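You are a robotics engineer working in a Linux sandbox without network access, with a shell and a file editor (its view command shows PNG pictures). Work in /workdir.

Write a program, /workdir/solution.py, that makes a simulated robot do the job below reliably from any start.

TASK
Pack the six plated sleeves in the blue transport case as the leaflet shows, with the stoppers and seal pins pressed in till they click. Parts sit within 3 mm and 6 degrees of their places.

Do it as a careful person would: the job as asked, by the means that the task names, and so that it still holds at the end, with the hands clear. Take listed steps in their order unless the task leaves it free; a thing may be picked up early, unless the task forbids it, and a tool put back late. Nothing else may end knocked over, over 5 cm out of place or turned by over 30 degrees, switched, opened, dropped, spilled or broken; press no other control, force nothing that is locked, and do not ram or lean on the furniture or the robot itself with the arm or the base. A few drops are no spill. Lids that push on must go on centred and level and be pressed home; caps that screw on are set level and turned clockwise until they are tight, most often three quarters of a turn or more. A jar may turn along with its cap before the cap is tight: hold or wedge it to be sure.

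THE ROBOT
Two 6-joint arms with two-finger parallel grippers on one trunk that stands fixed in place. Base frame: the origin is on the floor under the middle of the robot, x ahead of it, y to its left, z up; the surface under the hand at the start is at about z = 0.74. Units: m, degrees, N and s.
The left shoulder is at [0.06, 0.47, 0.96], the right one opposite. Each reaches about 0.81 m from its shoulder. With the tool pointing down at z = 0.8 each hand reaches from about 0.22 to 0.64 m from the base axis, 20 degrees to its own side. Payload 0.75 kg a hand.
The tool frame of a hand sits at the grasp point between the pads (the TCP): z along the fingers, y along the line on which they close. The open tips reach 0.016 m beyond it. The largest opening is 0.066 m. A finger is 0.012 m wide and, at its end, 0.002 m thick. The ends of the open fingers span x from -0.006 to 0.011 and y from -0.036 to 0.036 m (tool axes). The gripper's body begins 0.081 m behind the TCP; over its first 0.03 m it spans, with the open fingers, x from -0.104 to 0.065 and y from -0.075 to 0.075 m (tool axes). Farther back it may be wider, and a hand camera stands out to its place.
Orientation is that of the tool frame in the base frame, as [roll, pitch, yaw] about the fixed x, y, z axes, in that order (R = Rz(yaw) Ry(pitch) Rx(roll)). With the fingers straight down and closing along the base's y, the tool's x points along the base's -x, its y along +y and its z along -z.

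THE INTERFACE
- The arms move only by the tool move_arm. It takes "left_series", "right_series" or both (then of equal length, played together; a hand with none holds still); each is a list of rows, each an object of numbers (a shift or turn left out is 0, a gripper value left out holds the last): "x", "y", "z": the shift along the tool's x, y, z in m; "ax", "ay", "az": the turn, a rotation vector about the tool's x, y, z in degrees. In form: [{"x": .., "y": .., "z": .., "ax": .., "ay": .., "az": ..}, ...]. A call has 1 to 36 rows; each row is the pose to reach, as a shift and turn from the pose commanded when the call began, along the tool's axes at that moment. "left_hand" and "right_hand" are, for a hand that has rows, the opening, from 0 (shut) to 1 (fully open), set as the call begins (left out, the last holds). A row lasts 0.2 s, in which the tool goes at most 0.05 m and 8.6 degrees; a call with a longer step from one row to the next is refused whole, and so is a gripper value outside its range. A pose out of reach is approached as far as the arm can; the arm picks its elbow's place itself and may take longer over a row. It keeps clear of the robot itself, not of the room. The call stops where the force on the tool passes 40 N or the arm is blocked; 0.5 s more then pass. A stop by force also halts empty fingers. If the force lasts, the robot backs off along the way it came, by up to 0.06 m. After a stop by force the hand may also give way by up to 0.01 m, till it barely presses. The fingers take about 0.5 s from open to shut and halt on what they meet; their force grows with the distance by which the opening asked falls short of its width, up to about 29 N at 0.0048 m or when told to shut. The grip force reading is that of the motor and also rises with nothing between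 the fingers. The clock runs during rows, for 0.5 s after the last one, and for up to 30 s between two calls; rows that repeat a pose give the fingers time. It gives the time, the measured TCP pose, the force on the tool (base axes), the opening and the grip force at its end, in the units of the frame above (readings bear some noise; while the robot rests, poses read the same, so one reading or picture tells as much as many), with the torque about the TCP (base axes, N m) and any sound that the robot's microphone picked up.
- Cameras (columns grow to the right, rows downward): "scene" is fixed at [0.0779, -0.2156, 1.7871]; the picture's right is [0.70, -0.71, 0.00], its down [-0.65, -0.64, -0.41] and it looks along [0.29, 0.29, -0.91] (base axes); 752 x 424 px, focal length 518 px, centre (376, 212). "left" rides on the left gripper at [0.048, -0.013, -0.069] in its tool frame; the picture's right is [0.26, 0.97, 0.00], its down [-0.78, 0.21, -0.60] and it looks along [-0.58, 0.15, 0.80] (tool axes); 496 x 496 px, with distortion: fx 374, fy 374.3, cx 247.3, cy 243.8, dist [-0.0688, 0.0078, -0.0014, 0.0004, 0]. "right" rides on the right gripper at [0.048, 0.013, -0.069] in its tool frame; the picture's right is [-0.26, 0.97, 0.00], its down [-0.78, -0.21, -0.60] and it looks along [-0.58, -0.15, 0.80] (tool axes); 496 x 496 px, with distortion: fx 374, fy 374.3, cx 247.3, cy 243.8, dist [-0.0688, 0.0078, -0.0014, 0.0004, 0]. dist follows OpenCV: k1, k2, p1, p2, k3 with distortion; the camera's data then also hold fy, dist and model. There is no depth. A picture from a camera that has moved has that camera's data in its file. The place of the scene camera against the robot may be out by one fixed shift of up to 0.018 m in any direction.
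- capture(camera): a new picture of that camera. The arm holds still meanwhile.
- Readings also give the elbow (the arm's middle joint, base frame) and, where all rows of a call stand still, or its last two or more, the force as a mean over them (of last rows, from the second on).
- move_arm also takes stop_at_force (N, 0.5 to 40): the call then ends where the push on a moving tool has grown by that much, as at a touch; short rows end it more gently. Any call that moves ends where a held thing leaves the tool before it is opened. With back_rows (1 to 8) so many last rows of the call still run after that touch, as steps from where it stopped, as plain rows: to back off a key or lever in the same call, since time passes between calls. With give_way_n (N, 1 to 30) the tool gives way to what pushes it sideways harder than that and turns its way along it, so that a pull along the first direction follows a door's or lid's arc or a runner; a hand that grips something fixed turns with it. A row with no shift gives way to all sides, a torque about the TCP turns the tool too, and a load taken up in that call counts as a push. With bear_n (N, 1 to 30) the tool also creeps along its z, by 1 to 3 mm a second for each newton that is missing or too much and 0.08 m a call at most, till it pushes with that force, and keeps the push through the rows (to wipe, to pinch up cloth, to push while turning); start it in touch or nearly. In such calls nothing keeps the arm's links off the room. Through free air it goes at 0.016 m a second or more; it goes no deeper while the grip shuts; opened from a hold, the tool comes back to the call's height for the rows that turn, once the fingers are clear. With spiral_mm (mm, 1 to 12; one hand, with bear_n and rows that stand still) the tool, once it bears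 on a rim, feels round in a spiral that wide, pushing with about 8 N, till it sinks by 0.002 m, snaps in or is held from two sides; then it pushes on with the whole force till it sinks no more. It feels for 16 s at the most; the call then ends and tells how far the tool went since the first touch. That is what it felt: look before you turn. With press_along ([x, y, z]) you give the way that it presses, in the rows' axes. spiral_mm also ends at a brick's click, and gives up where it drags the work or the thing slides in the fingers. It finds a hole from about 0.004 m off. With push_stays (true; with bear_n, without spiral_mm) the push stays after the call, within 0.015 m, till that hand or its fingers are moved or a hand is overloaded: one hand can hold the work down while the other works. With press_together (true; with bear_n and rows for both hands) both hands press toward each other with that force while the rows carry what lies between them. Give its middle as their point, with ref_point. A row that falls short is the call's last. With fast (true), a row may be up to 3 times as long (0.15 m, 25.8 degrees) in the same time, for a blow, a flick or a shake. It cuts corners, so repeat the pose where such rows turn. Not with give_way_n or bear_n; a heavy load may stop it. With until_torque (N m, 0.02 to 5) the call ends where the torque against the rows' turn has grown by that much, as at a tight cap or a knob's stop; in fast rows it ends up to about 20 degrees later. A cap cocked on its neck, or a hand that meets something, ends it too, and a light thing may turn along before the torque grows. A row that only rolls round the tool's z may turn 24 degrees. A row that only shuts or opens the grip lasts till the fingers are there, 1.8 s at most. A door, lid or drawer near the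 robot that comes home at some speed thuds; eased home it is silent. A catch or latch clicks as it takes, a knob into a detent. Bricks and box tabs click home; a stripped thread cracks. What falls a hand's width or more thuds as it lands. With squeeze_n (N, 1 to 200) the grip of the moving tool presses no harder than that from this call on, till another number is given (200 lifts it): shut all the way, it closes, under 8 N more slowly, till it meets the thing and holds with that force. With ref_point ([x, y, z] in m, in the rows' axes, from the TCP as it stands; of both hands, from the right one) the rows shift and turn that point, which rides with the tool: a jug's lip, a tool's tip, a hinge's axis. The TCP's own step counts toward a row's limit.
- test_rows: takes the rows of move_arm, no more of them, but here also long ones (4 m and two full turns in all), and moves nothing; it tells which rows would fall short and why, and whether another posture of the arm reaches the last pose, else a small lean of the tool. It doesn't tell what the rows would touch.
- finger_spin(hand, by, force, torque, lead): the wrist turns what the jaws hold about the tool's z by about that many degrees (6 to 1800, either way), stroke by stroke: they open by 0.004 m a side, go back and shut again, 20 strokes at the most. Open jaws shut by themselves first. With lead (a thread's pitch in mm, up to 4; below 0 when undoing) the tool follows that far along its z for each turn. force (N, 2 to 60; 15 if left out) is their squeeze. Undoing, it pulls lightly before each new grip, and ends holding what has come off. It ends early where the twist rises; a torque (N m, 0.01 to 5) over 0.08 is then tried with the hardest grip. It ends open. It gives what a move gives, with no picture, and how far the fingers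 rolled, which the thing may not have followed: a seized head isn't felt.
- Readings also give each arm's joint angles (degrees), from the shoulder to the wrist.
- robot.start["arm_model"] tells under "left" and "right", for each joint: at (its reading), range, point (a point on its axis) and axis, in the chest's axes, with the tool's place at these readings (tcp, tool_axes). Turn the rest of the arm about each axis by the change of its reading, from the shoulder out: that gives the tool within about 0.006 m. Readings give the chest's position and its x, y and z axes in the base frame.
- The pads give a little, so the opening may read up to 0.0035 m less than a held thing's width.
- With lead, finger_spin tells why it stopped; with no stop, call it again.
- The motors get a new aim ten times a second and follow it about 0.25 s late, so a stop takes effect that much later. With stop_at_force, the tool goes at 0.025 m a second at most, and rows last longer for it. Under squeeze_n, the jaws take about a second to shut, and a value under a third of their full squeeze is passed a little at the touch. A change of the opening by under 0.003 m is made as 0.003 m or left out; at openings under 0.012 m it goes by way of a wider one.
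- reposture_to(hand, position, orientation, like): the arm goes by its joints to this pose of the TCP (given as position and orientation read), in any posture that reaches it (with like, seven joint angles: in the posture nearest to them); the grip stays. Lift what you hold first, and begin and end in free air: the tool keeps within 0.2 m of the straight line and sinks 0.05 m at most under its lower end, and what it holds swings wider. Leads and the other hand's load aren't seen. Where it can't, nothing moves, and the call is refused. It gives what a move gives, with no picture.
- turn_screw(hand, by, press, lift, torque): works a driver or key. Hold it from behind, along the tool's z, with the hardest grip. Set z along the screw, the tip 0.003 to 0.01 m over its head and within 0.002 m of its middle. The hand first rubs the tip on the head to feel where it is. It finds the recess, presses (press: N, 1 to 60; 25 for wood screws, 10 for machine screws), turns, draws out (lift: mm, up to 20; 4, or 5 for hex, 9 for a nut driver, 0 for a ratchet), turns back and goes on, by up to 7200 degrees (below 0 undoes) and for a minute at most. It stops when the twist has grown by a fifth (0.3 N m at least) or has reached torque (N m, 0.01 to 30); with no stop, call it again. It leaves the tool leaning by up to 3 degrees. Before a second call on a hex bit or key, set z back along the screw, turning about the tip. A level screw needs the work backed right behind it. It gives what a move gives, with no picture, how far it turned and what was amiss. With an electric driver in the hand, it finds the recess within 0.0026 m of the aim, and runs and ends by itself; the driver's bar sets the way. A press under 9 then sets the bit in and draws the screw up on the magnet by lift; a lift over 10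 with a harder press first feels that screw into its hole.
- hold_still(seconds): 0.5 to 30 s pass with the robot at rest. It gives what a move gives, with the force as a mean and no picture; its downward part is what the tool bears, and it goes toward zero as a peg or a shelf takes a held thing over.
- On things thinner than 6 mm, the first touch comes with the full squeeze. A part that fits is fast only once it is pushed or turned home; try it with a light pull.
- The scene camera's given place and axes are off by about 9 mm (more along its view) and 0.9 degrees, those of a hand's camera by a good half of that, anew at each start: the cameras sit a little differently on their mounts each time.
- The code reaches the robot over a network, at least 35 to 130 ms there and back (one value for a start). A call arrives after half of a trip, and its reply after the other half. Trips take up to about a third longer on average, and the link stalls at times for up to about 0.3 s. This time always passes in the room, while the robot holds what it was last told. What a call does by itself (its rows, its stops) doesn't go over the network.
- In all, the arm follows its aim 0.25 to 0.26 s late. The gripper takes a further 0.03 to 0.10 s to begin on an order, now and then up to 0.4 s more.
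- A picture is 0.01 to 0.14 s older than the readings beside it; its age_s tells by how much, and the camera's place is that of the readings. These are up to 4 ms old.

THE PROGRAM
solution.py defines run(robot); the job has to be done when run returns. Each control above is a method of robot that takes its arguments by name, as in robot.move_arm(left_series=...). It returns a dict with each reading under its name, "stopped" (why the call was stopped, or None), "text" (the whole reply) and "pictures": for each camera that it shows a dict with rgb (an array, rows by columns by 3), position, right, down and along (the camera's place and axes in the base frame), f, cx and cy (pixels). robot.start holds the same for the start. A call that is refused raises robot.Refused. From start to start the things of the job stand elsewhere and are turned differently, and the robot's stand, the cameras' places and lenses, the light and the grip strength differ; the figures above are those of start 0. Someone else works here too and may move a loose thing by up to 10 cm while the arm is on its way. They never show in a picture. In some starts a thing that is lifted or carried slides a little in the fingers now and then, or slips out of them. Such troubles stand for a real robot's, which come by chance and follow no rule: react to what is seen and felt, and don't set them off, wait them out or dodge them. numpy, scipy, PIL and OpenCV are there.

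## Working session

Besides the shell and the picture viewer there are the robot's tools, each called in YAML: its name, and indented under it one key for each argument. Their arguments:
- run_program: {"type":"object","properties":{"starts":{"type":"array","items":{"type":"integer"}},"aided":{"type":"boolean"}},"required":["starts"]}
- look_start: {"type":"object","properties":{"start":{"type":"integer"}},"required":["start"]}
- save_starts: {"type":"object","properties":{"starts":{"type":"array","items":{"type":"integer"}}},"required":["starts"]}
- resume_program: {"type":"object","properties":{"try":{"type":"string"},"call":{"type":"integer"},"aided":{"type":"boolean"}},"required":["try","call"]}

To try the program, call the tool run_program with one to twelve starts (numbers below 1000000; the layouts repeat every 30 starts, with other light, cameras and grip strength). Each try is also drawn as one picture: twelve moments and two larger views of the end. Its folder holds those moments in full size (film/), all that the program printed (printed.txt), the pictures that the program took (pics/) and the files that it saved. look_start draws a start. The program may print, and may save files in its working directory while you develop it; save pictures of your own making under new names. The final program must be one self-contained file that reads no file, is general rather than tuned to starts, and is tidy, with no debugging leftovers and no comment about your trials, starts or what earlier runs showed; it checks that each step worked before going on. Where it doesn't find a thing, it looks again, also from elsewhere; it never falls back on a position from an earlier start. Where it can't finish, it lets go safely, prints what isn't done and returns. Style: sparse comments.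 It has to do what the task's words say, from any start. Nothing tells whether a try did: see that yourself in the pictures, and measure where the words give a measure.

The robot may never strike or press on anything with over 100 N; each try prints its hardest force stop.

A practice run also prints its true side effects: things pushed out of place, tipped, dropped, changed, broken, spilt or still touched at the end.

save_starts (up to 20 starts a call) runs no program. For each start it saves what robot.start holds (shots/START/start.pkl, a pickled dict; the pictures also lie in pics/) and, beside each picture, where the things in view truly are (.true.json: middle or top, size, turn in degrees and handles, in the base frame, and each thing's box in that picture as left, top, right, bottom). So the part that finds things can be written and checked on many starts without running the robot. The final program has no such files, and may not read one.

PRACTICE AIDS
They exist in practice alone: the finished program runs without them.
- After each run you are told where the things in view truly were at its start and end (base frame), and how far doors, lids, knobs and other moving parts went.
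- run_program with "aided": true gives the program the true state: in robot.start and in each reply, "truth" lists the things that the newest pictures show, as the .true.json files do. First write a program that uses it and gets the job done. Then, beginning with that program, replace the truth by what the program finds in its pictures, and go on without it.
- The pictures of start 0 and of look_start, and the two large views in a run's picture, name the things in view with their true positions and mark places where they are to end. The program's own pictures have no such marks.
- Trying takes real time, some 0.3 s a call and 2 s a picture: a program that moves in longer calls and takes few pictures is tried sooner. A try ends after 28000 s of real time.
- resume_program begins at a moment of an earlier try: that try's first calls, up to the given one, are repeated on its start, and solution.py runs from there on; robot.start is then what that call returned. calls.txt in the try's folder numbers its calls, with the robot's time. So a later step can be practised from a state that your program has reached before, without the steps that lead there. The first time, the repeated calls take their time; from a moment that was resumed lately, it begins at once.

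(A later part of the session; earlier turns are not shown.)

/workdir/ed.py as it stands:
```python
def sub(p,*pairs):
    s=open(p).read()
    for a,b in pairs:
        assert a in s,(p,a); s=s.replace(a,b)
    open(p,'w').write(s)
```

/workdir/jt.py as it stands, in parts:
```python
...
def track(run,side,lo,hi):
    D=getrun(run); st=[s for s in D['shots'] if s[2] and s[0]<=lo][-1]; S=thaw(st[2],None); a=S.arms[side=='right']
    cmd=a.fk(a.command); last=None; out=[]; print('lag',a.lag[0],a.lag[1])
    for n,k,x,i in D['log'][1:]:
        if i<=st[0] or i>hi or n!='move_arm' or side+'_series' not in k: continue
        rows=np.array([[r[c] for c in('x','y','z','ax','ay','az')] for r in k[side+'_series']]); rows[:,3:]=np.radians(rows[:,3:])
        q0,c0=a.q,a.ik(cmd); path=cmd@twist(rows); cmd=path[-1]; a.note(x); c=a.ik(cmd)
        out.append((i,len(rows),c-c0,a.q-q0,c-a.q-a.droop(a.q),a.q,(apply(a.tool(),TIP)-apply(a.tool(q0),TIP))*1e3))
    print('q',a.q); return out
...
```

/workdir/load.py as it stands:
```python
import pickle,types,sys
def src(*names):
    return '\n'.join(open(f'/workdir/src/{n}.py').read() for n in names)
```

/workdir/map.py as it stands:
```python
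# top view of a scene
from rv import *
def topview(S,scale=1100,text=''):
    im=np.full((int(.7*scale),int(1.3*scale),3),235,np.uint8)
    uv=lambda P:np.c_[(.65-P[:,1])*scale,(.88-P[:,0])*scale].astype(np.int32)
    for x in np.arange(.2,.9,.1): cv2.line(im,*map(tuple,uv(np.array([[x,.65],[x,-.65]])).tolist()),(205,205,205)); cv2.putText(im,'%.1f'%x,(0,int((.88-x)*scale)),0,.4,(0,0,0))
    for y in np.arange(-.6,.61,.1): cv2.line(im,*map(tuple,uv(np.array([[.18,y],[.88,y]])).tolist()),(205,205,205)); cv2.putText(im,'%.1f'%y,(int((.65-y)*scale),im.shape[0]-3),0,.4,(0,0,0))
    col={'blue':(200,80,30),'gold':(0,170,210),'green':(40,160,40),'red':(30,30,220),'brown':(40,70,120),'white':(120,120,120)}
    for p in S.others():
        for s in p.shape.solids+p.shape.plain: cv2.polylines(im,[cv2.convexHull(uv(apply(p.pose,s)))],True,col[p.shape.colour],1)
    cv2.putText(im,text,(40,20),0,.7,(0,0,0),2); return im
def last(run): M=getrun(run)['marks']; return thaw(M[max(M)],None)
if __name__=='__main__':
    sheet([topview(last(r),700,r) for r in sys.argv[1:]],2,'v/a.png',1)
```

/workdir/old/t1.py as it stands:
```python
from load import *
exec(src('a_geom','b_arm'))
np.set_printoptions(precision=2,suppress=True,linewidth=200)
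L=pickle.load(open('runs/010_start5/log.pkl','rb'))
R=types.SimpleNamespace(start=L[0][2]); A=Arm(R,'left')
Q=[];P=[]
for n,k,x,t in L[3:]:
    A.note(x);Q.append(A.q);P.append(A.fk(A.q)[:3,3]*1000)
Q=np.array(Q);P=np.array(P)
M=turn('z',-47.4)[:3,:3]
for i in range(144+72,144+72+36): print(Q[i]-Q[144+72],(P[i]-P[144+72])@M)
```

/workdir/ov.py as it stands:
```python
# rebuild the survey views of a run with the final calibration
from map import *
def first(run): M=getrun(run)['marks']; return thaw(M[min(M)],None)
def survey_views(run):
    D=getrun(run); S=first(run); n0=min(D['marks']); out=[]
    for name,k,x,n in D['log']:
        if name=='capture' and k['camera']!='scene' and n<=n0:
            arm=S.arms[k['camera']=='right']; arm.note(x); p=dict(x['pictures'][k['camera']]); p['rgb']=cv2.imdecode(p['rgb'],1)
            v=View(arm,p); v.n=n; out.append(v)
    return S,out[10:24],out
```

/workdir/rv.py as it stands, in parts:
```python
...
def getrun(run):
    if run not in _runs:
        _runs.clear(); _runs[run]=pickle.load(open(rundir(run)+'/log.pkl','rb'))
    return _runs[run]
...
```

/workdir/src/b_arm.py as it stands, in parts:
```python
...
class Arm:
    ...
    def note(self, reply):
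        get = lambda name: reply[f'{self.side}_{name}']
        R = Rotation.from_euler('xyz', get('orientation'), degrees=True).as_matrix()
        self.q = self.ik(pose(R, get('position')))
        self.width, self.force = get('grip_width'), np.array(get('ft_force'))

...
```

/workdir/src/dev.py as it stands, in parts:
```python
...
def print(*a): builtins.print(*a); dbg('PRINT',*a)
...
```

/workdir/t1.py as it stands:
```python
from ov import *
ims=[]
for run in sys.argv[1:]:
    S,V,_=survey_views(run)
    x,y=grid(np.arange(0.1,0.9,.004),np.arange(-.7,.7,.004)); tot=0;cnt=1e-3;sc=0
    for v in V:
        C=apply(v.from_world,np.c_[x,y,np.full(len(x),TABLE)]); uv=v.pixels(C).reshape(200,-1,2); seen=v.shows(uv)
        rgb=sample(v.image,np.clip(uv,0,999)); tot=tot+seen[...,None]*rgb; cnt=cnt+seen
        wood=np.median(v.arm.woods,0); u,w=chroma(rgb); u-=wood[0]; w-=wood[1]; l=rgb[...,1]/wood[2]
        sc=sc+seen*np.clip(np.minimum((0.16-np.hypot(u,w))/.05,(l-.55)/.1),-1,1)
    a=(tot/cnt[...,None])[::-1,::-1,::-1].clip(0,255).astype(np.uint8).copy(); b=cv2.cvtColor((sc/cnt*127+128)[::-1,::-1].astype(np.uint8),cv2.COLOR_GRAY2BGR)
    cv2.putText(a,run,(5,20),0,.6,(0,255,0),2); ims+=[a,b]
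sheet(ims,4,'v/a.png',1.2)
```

View /workdir/v/a.png

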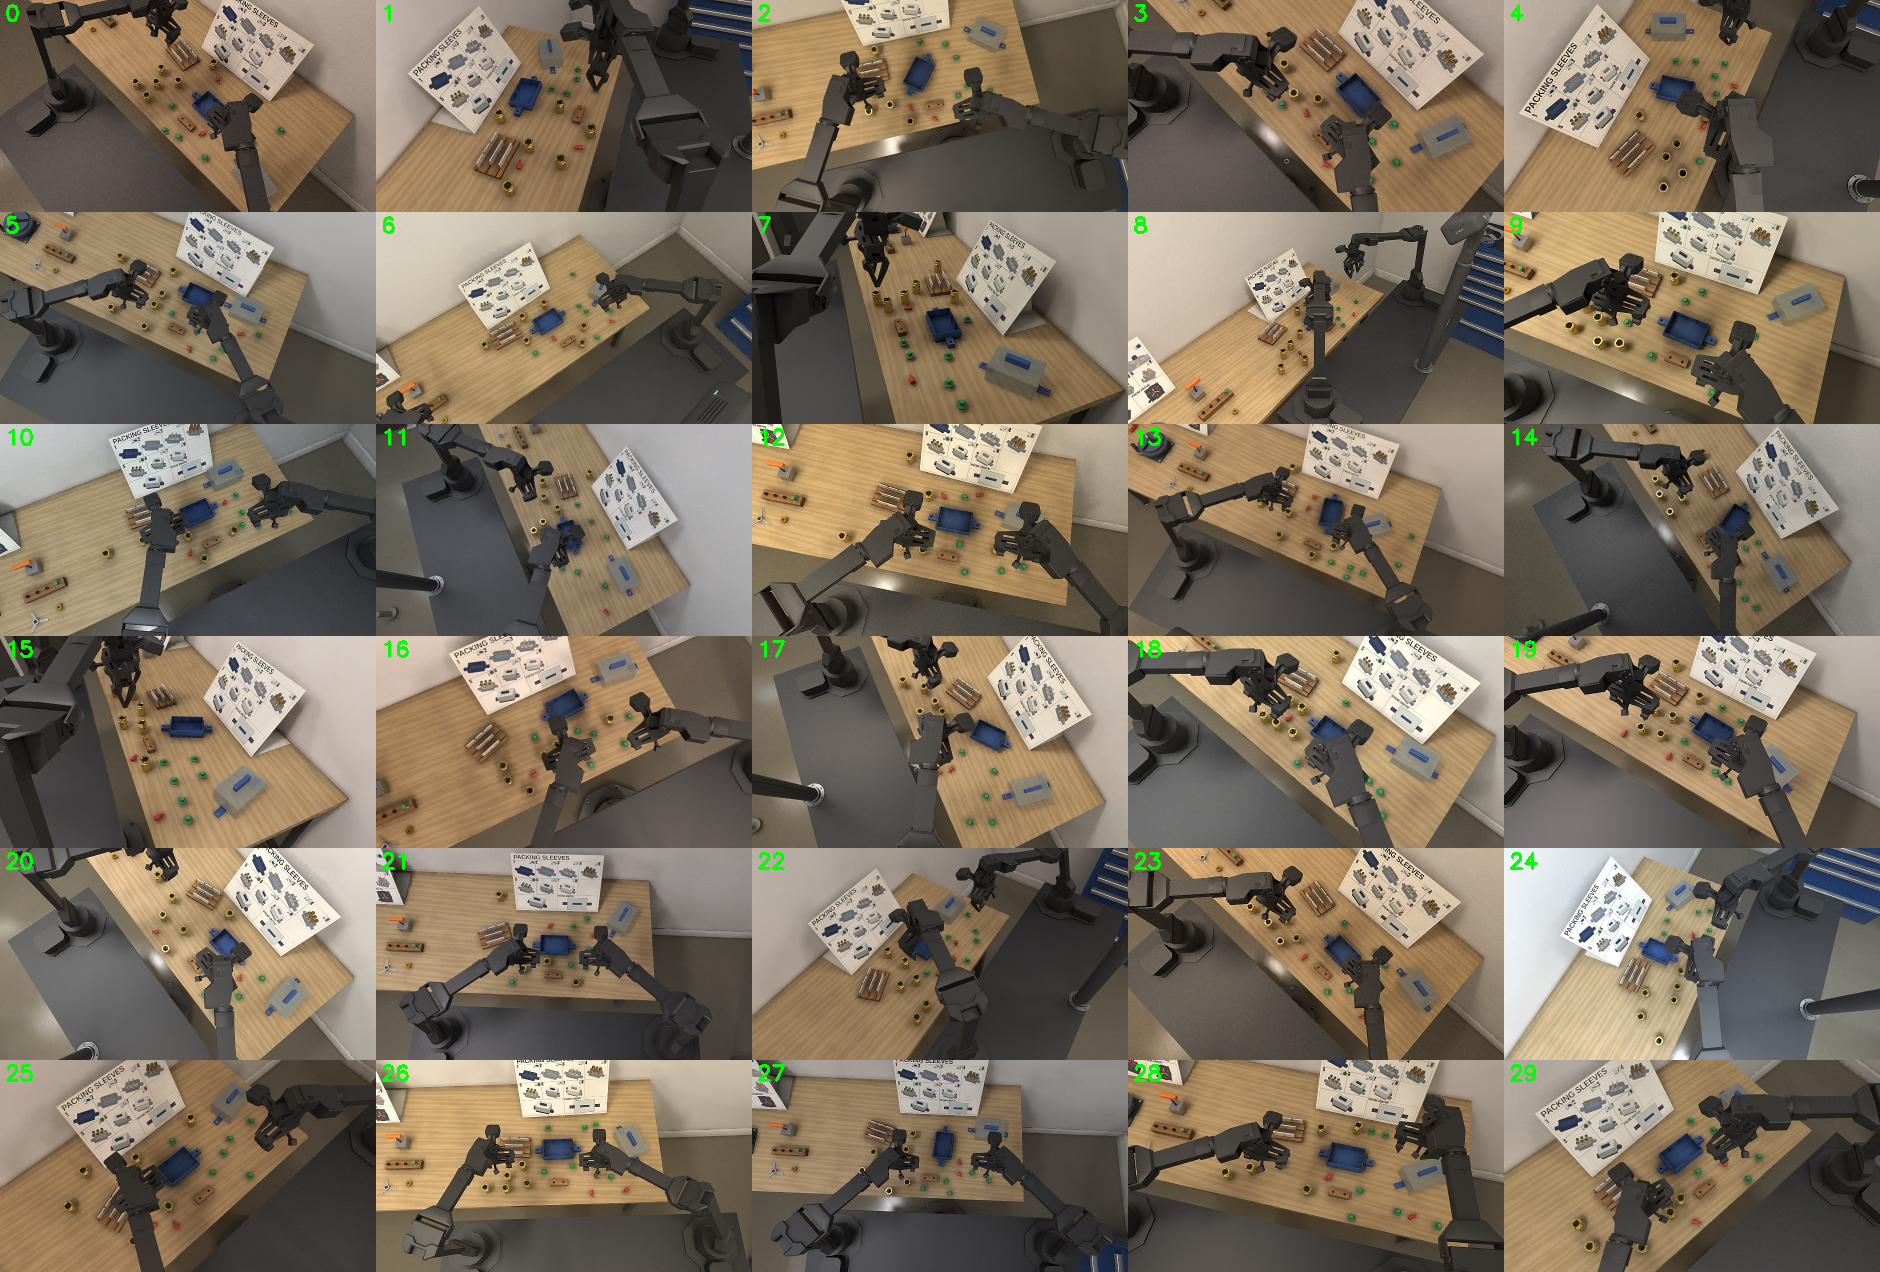

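```bash
cd /workdir && python3 - <<'E'
from ed import sub
sub('ov.py',("        if name=='capture' and","        if name!='capture':\n            for a in S.arms:\n                if a.side+'_orientation' in x: a.note(x)\n        if name=='capture' and"),("arm.note(x); p=dict","p=dict"),("in D['log']:","in D['log'][1:]:"))
E
python3 t1.py 23_2 23_4 23_5 23_7 23_11 24_6 24_9 24_10 24_12 24_16 24_26 24_28 && echo ok
```

```text
ok
```

View /workdir/v/a.png

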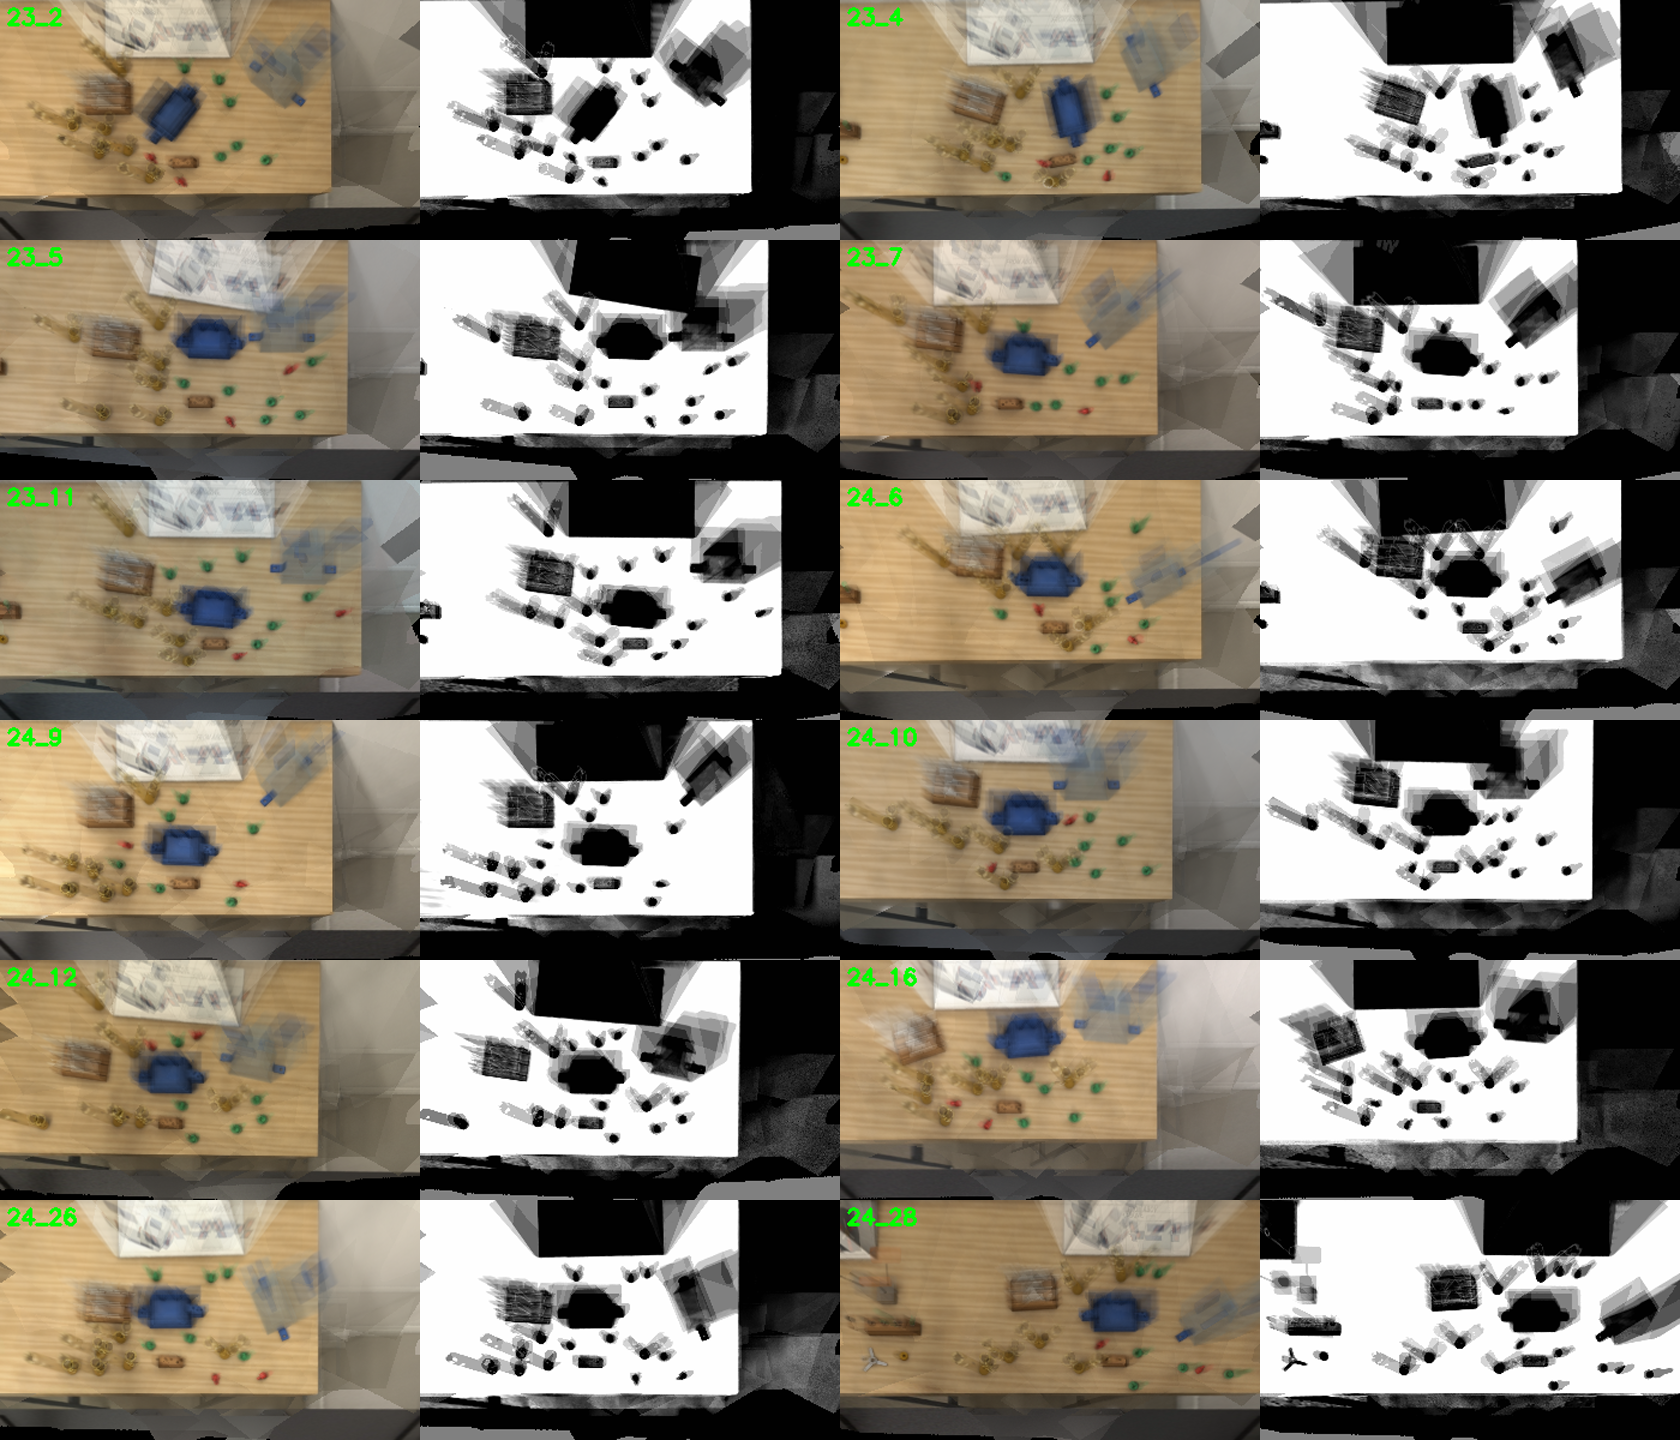

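```bash
cd /workdir && grep -v -e measure -e settle -e TRUE runs/024_start28/out.txt | cut -c1-200 | sed -n 1,140p
```

```text
   dividers [[(119, 159), (98, 178)], [(142, 154), (143, 201), (119, 159)]]
left off [-0.78  0.    0.04  2.58 -1.83  4.26] mount [ 53.18  -9.54 -75.69] [-32.09 -23.7   72.3 ] n 15
right off [-0.83  0.14 -0.77  3.24 -0.49  2.47] mount [ 42.14  14.29 -67.23] [-26.35 -34.15 100.47] n 17
case(506 -217 760 y90)  leaflet(777 -257 872 y-1)  hood(492 -517 784 y122)  rack(580 53 749 y94)  pin block(355 -218 750 y90)  sleeve(418 32 768 y7)  sleeve(370 134 769 y10)  sleeve(334 -99 769 y9)  s
== call 106 t 262.3 real 180 long divider
  rack effort inf
  better rack 0.027 150 12 3.3281404249880593 0
   gripped 0.0019 skew 0 [ 1.1 -1.6  0.1 -0.1 -0.1 -0.4] q [-30.77  56.28  56.57 -34.05  54.6   65.99]
    bring [ 1.3  0.5  1.8  0.3  0.1 -0.2] Fz 2.6
    bring [-0.9  1.5 -1.4  0.  -0.   0.2] Fz -4.7
   dividers [[(46, 150), (123, 188), (87, 135)], [(117, 129), (135, 188), (123, 188)]]
   sought rack [0.56 0.07 0.75] -> [(array([0.56, 0.05, 0.75]), np.float64(0.06412444618005993))]
  workload inf [] 0
  better [0.45 0.18] 105.00000000000001 [] 14.84296669000501
   carry case [ 0.51 -0.22  0.76] right cost 7.4 skew 0 to [0.32 0.02] None
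   gripped 0.0024 skew 0 [-0.5 -0.2 -0.1  0.1 -0.1 -0.5] q [ 33.56  37.59  88.74  -3.13  54.26 -60.42]
   in hand 151 case [(39, 39), (38, 38), (38, 38)] [-0.  -0.  -0.1  0.1  0.  -0. ] w 0.0024
   carry case [ 0.5  -0.22  0.79] right cost 7.3 skew 0 to [0.32 0.02] None
   in hand 153 case [(38, 38), (38, 38), (38, 38)] [-0.  -0.  -0.   0.  -0.   0.1] w 0.0024
   off [ 1.9  0.2  0.9 -0.1 -0.3  0.2]
    bring [ 0.9 -1.1  1.8 -0.4  0.   0.2] Fz 0.2
    lower [-0.13  0.57  2.2 ] Fz 0.3
    lower [0.04 0.77 0.88] Fz 1.4
   carry case [0.32 0.02 0.76] left cost 3.6 skew 0 to [0.45 0.18] 0
   gripped 0.0024 skew 0 [ 0.7  0.1  0.2 -0.1  0.1  0.1] q [-54.07  43.02  77.65  -2.86  55.94   1.03]
   in hand 174 case [(45, 60), (46, 60), (46, 60)] [ 0.  -0.1  0.1  0.1 -0.3 -0.3] w 0.0024
   carry case [0.32 0.02 0.79] left cost 3.6 skew 0 to [0.45 0.18] 0
   in hand 176 case [(57, 59), (57, 59), (57, 59)] [ 0. -0.  0.  0.  0.  0.] w 0.0024
   off [-1.  -0.2  2.3 -0.1  0.   0.2]
    bring [-1.1 -0.6  1.1 -0.1  0.2  0.2] Fz 1.3
    lower [-0.07  0.24  1.95] Fz 1.4
    lower [ 0.35 -0.52  0.68] Fz 1.9
== call 184 t 443.2 real 307 long divider
   left [0.6  0.06 0.76] goal 0 cost 8.1 skew 0 grasp [-34.   0.  24.] tilt 25
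   gripped 0.0019 skew 0 [-1.2  0.1  0.7  0.1 -0.2  0. ] q [-29.1   61.19  45.15 -24.15  58.17  49.46]
   in hand 195 long divider [(128, 139), (135, 137), (134, 135)] [ 0.1  0.  -0.1  0.2 -0.1 -0.2] w 0.0019
== call 195 t 459.9 real 318 long divider
   left [0.59 0.06 0.79] goal 0 cost 5.2 skew 0 grasp [-34.   0.  24.] tilt 25
   in hand 197 long divider [(127, 140), (133, 139), (134, 135)] [ 0.   0.  -0.1  0.2 -0.1 -0. ] w 0.0019
   off [ 2.3 -0.1 -1.7  0.2 -0.1  0.3]
    bring [-0.  -0.4  0.3 -0.  -0.1 -0.2] Fz 3.3
    bring [-1.9 -1.1 -1.1 -0.1  0.1  0.2] Fz 2.5
    bring [-0.6 -0.3  0.2 -0.   0.3  0.1] Fz 2.3
    lower [-0.44  0.44 29.82] Fz 2.7
    lower [-0.72 -0.19 24.56] Fz 2.1
    lower [ 1.19 -0.07 20.65] Fz 1.6
    lower [ 1.16  0.66 16.87] Fz 3.5
    lower [ 0.85  0.63 12.73] Fz 3.6
    lower [-0.15 -0.28  9.3 ] Fz 2.8
    lower [-1.13  0.14  4.86] Fz 2.2
    lower [ 0.05 -0.87  1.6 ] Fz 4.0
    lower [ 0.11 -0.87  0.69] Fz 3.8
   SEAT [  -1.9   -0.3    4.    -0.1    0.8 -179.7]
== call 216 t 489.5 real 341 short divider
  rack effort 1.7008943479845273
  workload 8.144721527498945 [] 0
== call 216 t 489.5 real 341 short divider
   left [0.52 0.06 0.76] goal 0 cost 5.6 skew 0 grasp [-20.   0.  24.] tilt 20
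   gripped 0.0019 skew 0 [ 0.1  0.6 -0.2 -0.3  0.  -0. ] q [-35.89  51.86  62.06 -18.06  52.27  41.01]
   in hand 231 short divider [(77, 85), (83, 90), (78, 84)] [ 0.1 -0.   0.   0.2 -0.1 -0.3] w 0.0019
== call 231 t 510.7 real 355 short divider
   left [0.52 0.06 0.79] goal 0 cost 4.8 skew 0 grasp [-20.   0.  24.] tilt 20
   in hand 233 short divider [(17, 30), (25, 30), (26, 30)] [ 0.9 -0.   0.1  0.4  0.4  0.4] w 0.0019
   off [-1.7 -1.7 -1.1 -0.6  0.6 -0.6]
    bring [ 0.  -0.2  0.5 -0.2  0.2  0.1] Fz 1.3
    bring [-0.3 -0.6 -0.9  0.1 -0.1 -0. ] Fz 0.3
    bring [ 0.3 -1.2  1.8 -0.2  0.   0.1] Fz -3.4
    lower [ 0.62 -0.21 31.42] Fz 3.7
    lower [ 0.12  0.08 29.41] Fz 5.3
    lower [ 0.76 -0.87 28.39] Fz 7.1
    lower [ 1.38 -1.56 27.3 ] Fz 7.5
    lower [ 1.34 -1.6  26.64] Fz 10.4
== call 242 t 529.6 real 374 short divider
TROUBLE 242 the short divider does not slide in
== call 243 t 532.8 real 377 short divider
   left [0.45 0.15 0.81] goal 1 cost 4.9 skew 0 grasp [-20.   0.  24.] tilt 20
   in hand 245 short divider [(13, 30), (12, 33), (12, 26)] [ 0.  -0.   0.   0.   0.1  0. ] w 0.0019
== call 245 t 535.4 real 381 short divider
TROUBLE 245 lost sight of the case
   sought case [0.44 0.18 0.76] -> [(array([0.34, 0.28, 0.76]), np.float64(0.0))]
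== call 284 t 636.1 real 488 short divider
   left [0.52 0.43 0.97] goal 1 cost 5.3 skew 0 grasp [-20.   0.  24.] tilt 20
   in hand 287 short divider [(26, 33), (28, 31), (29, 32)] [ 0.2 -0.   0.1 -0.   0.1 -0. ] w 0.0019
   off [ 0.6 -0.2  0.2 -0.1  0.4  0.5]
    bring [-0.4 -0.2  0.6 -0.1  0.1  0.2] Fz 2.3
    bring [-0.8 -0.1  0.3  0.1  0.1  0.1] Fz 2.6
    bring [-0.1  1.2  0.7  0.2  0.2  0.4] Fz 2.5
    lower [ 1.6   0.07 30.64] Fz 8.6
    lower [ 1.84  0.34 28.65] Fz 9.3
    lower [ 2.53  0.29 25.98] Fz 8.2
    lower [ 2.57  0.24 23.1 ] Fz 8.2
    lower [ 2.22  0.4  18.68] Fz 7.0
    lower [ 1.77  0.47 15.21] Fz 7.5
    lower [-1.8   0.    9.97] Fz 5.5
    lower [-1.37  0.18  5.15] Fz 7.8
    lower [-0.37 -1.56  2.81] Fz 11.6
    lower [ 0.01 -1.46  2.72] Fz 19.4
   SEAT [21.9  2.5  3.9 -0.  -0.1 89.8]
== call 310 t 676.5 real 523 short divider
   left [0.56 0.05 0.76] goal 0 cost 7.3 skew 0 grasp [-20.   0.  24.] tilt 25
   gripped 0.0019 skew 0 [ 0.2  0.  -0.6 -0.3  0.2  0.2] q [-32.64  56.71  53.76 -23.43  53.28  47.2 ]
   in hand 324 short divider [(71, 79), (74, 82), (74, 74)] [ 0.  -0.   0.   0.2 -0.1 -0.3] w 0.0019
== call 324 t 698.2 real 538 short divider
   left [0.56 0.05 0.79] goal 0 cost 5.6 skew 0 grasp [-20.   0.  24.] tilt 25
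   in hand 326 short divider [(26, 31), (26, 33), (27, 31)] [-0.  0. -0.  0. -0. -0.] w 0.0019
   off [-0.3 -0.4 -0.2  0.1  0.  -0.2]
    bring [ 0.8 -0.3  0.  -0.   0.1  0.2] Fz 1.6
    bring [-0.5  0.4 -0.8 -0.2  0.1  0.2] Fz 1.8
    bring [-1.6  0.4 -1.3 -0.1  0.1  0.2] Fz 1.8
    lower [-0.58  0.15 25.95] Fz 3.2
    lower [ 1.28 -0.05 22.85] Fz 3.8
    lower [-0.03  0.21 19.31] Fz 3.1
    lower [-0.74  0.02 15.86] Fz 2.6
    lower [-0.64 -0.07 12.16] Fz 3.5
    lower [-0.02 -0.34  8.6 ] Fz 3.1
    lower [ 0.33 -0.44  4.78] Fz 1.3
    lower [ 0.43 -0.64  1.49] Fz 5.4
    lower [ 1.97 -0.63  1.23] Fz 7.9
   SEAT [-23.    2.    3.9   0.    0.   90.3]
== call 345 t 728.6 real 570 sleeve
  workload 5.356463416588068 [] 0
== call 345 t 728.6 real 570 sleeve
   left [0.37 0.13 0.77] goal 3 cost 3.6 skew 0 grasp [ 0.  0. 50.] tilt 0
   gripped 0.034 skew 0 [ 0.   0.1 -0.9  0.1 -0.1 -0.3] q [-46.65  33.14  91.52  -2.6   56.66  -1.53]
   in hand 358 sleeve [(53, 91), (57, 92), (54, 92)] [ 0.  -0.   0.  -0.1  0.1 -0. ] w 0.034
== call 358 t 751.3 real 588 sleeve
   left [0.37 0.13 0.8 ] goal 3 cost 3.6 skew 0 grasp [ 0.  0. 50.] tilt 0
   in hand 360 sleeve [(53, 74), (53, 74), (53, 73)] [ 0.1 -0.  -0.   0.1  0.3 -0. ] w 0.034
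   off [ 1.4  1.6 -0.   0.   0.1  0.2]
    lower [-1.2   1.12 10.15] Fz -1.1
    lower [-0.74  0.11  5.47] Fz 1.1
    lower [-0.4   0.89  1.46] Fz 0.1
    lower [0.66 0.18 0.44] Fz -1.6
    bring [-0.2  0.9  0.8 -0.1 -0.   0. ] Fz 0.3
   SEAT [ -1.7  23.4   4.2   0.   -0.  150. ]
== call 380 t 780.8 real 615 sleeve
   left [0.33 0.22 0.77] goal 2 cost 3.8 skew 0 grasp [ 0.  0. 50.] tilt 0
   gripped 0.0335 skew 0 [-0.7  0.3 -0.9  0.2  0.2  0.3] q [-43.24  21.16 113.09  -2.9   47.44  37.56]
   in hand 392 sleeve [(32, 91), (41, 94), (43, 95)] [-0.  -0.   0.2  0.   0.1 -0. ] w 0.0335
== call 392 t 798.8 real 629 sleeve
```

```bash
cd /workdir && python3 rv.py 24_28 3 1.0 233 245 -245 287 326 360 && grep -v -e measure -e settle -e TRUE -e lower -e bring runs/024_start28/out.txt | cut -c1-200 | sed -n 85,150p; grep -A12 'call 231' runs/024_start28/out.txt | cut -c1-200;  python3 - <<'E'
from rv import *
D=getrun('24_28')
for name,k,x,n in D['log'][1:]:
    if 232<=n<=250 and name!='capture': print(n,name,len(k.get('left_series',[])),x['left_position'],x['left_ft_force'],x['left_grip_width'],[l for l in x['text'].split('\n') if not l.startswith(('left','right','chest','time_s','stop'))])
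E
```

```text
   off [ 0.3 -0.1 -0.5 -0.6 -0.3  0.1]
   SEAT [ -0.2 -23.    4.2  -0.   -0.  169.6]
== call 412 t 826.0 real 651 sleeve
   left [0.42 0.03 0.77] goal 0 cost 3.9 skew 0 grasp [-0.  0. 50.] tilt 10
   gripped 0.0338 skew 0 [-0.1  0.  -0.3 -0.2 -0.  -0.1] q [-49.96  46.08  67.75  -2.83  57.55  -1.91]
   in hand 424 sleeve [(70, 102), (80, 102), (81, 103)] [-0.3 -0.  -0.2  0.2  0.2 -0. ] w 0.0338
== call 424 t 847.0 real 666 sleeve
   left [0.42 0.03 0.8 ] goal 0 cost 3.7 skew 0 grasp [-0.  0. 50.] tilt 10
   in hand 426 sleeve [(78, 102), (79, 102), (83, 102)] [ 0.1 -0.  -0.  -0.1  0.5  0. ] w 0.0335
   off [-0.4  0.9 -0.   0.6 -0.  -0.5]
   SEAT [ -44.6  -22.7    4.2   -0.     0.  -150.2]
== call 441 t 872.1 real 686 sleeve
   left [ 0.33 -0.1   0.77] goal 2 cost 5.4 skew 0 grasp [-0.  0. 50.] tilt 30
   gripped 0.0338 skew 0 [ 0.2 -0.7 -0.7  0.2  0.3 -0.5] q [-64.05  47.58  69.83   0.44  34.37 -10.39]
   in hand 454 sleeve [(115, 125), (114, 125), (117, 125)] [ 0.   0.1 -0.5 -0.6  0.9  0.4] w 0.0338
== call 454 t 895.1 real 701 sleeve
   left [ 0.33 -0.1   0.8 ] goal 2 cost 5.3 skew 0 grasp [-0.  0. 50.] tilt 30
== call 455 t 897.5 real 702 sleeve
TROUBLE 455 the sleeve slipped from the hand
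   sought sleeve [ 0.34 -0.1   0.88] -> [(array([ 0.64, -0.24,  0.77]), np.float64(0.01248735201102827)), (array([ 0.6 , -0.09,  0.77]), np.float64(0.0048668036541005336))]
== call 556 t 1121.4 real 850 sleeve
TROUBLE 556 the sleeve is nowhere to be seen
== call 556 t 1121.4 real 850 sleeve
   right [ 0.64 -0.24  0.77] goal None cost 7.7 skew 0 grasp [ 0.  0. 50.] tilt 25
   gripped 0.0335 skew 0 [-0.2  0.1 -0.9 -0.1  0.5  0.1] q [22.57 48.12 67.27 -2.37 40.71 -4.46]
   in hand 570 sleeve [(86, 111), (87, 112), (88, 112)] [ 0.  -0.  -0.1  0.1 -0.5 -0. ] w 0.0335
== call 570 t 1147.3 real 869 sleeve
   right [ 0.64 -0.24  0.79] goal None cost 7.6 skew 0 grasp [ 0.  0. 50.] tilt 25
   in hand 572 sleeve [(82, 112), (85, 112), (85, 112)] [-0.   0.  -0.   0.1  0.  -0. ] w 0.0335
   off [ 1.7  0.4  3.3 -0.  -0.6  0.1]
== call 577 t 1163.5 real 886 sleeve
   left [0.34 0.06 0.77] goal 1 cost 3.7 skew 0 grasp [ 0.  0. 50.] tilt 0
   gripped 0.0338 skew 0 [ 0.8  0.  -0.3  0.1 -0.1 -0.5] q [-55.05  39.52  79.4   -2.64  62.33  -0.62]
   in hand 592 sleeve [(52, 91), (55, 91), (55, 90)] [ 0.  -0.   0.2 -0.  -0.2 -0. ] w 0.0338
== call 592 t 1196.1 real 908 sleeve
   left [0.34 0.06 0.79] goal 1 cost 3.7 skew 0 grasp [ 0.  0. 50.] tilt 0
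   in hand 594 sleeve [(35, 52), (36, 51), (35, 52)] [ 0.1 -0.   0.1 -0.1  0.2  0. ] w 0.0338
   off [ 0.4  0.6 -1.5 -0.1  0.1  0. ]
   SEAT [  45.4  -23.5    3.8   -0.     0.  -129.6]
== call 613 t 1226.0 real 938 sleeve
   right [ 0.6  -0.09  0.77] goal None cost 8.6 skew 0 grasp [ 0.  0. 50.] tilt 30
   gripped 0.0335 skew 0 [ 0.7 -0.4 -0.7  0.1  0.2 -0.1] q [36.77 52.11 61.56 -7.45 37.33  4.33]
   in hand 626 sleeve [(83, 110), (80, 110), (80, 109)] [ 0.3 -0.   0.1  0.  -0.  -0. ] w 0.0335
== call 626 t 1255.9 real 967 sleeve
   right [ 0.6  -0.09  0.79] goal None cost 8.1 skew 0 grasp [ 0.  0. 50.] tilt 30
   in hand 628 sleeve [(76, 103), (78, 103), (77, 103)] [-0.  -0.  -0.1 -0.  -0.2  0. ] w 0.0335
   off [ 1.5  0.2  0.7 -0.  -0.3  0.2]
== call 632 t 1270.0 real 980 sleeve
   left [0.3  0.1  0.77] goal 0 cost 4.0 skew 0 grasp [ 0.  0. 50.] tilt 0
   gripped 0.0338 skew 0 [ 0.1  0.2 -0.8  0.2 -0.2 -0.2] q [-56.3   30.62  96.15  -2.78  54.24  -1.48]
   in hand 647 sleeve [(58, 92), (59, 92), (58, 92)] [-0.  -0.   0.1  0.  -0.  -0. ] w 0.0338
== call 647 t 1302.2 real 1002 sleeve
   left [0.3  0.1  0.79] goal 0 cost 4.0 skew 0 grasp [ 0.  0. 50.] tilt 0
   in hand 649 sleeve [(80, 93), (82, 93), (80, 93)] [ 0.1 -0.  -0.1 -0.   0.5  0. ] w 0.0338
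   off [-0.4 -0.8  0.8  0.5 -0.2 -0. ]
   SEAT [ -45.2   23.     3.4    0.     0.  -120.2]
== call 665 t 1327.3 real 1024 sleeve
   sought sleeve [0.34 0.28 0.76] -> []
== call 764 t 1545.3 real 1178 sleeve
TROUBLE 764 the sleeve is nowhere to be seen
== call 764 t 1545.3 real 1178 sleeve
   sought sleeve [0.34 0.28 0.76] -> []
== call 865 t 1782.6 real 1352 sleeve
TROUBLE 865 the sleeve is nowhere to be seen
== call 865 t 1782.6 real 1352 sleeve
   sought sleeve [0.34 0.28 0.76] -> []
== call 231 t 510.7 real 355 short divider
   left [0.52 0.06 0.79] goal 0 cost 4.8 skew 0 grasp [-20.   0.  24.] tilt 20
   in hand 233 short divider [(17, 30), (25, 30), (26, 30)] [ 0.9 -0.   0.1  0.4  0.4  0.4] w 0.0019
   measure 233 case 245 279 [ 0.1 -1.6 -0.1  0.  -0.   0.1] sd [0.09 0.11 0.17]
   off [-1.7 -1.7 -1.1 -0.6  0.6 -0.6]
    settle 1 [-0.17  0.11 -1.21  0.64  0.02 -0.01]
    bring [ 0.  -0.2  0.5 -0.2  0.2  0.1] Fz 1.3
    bring [-0.3 -0.6 -0.9  0.1 -0.1 -0. ] Fz 0.3
    bring [ 0.3 -1.2  1.8 -0.2  0.   0.1] Fz -3.4
    lower [ 0.62 -0.21 31.42] Fz 3.7
    lower [ 0.12  0.08 29.41] Fz 5.3
    lower [ 0.76 -0.87 28.39] Fz 7.1
    lower [ 1.38 -1.56 27.3 ] Fz 7.5
232 move_arm 29 [0.4252, 0.1533, 0.8362] [1.3, -1.1, 2.9] 0.0019 []
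234 move_arm 3 [0.4264, 0.1552, 0.8302] [2.4, -1.7, 2.2] 0.0019 []
235 move_arm 4 [0.4265, 0.1549, 0.8231] [-4.3, 4.1, 1.3] 0.0019 []
236 move_arm 3 [0.4299, 0.1553, 0.8211] [-6.5, 6.3, 0.3] 0.0019 []
237 move_arm 11 [0.4284, 0.1555, 0.8162] [4.9, -4.5, -3.4] 0.0019 []
238 move_arm 3 [0.4279, 0.1563, 0.8138] [1.1, -1.2, 3.7] 0.0019 []
239 move_arm 3 [0.4273, 0.1565, 0.8117] [1.1, 1.1, 5.3] 0.0019 []
240 move_arm 3 [0.4281, 0.1556, 0.8108] [-6.3, 7.2, 7.1] 0.0019 []
241 move_arm 3 [0.4286, 0.1552, 0.8096] [1.8, -2.4, 7.5] 0.0019 []
242 move_arm 3 [0.4285, 0.1553, 0.8089] [0.0, -2.8, 10.4] 0.0019 []
243 move_arm 13 [0.4267, 0.1557, 0.8461] [1.0, -0.7, -7.4] 0.0019 []
244 move_arm 10 [0.4131, 0.1995, 0.8367] [-0.4, 0.2, 2.9] 0.0019 []
246 move_arm 13 [0.4119, 0.1996, 0.8751] [0.0, -0.2, -6.4] 0.0019 []
247 move_arm 24 [0.328, 0.0704, 0.9421] [-0.3, 3.0, -0.7] 0.0019 []
249 move_arm 36 [0.32, 0.2911, 0.9703] [7.8, -1.2, -1.5] 0.0019 []
250 move_arm 5 [0.322, 0.2918, 0.9379] [1.3, 1.1, 3.1] 0.0019 []
```

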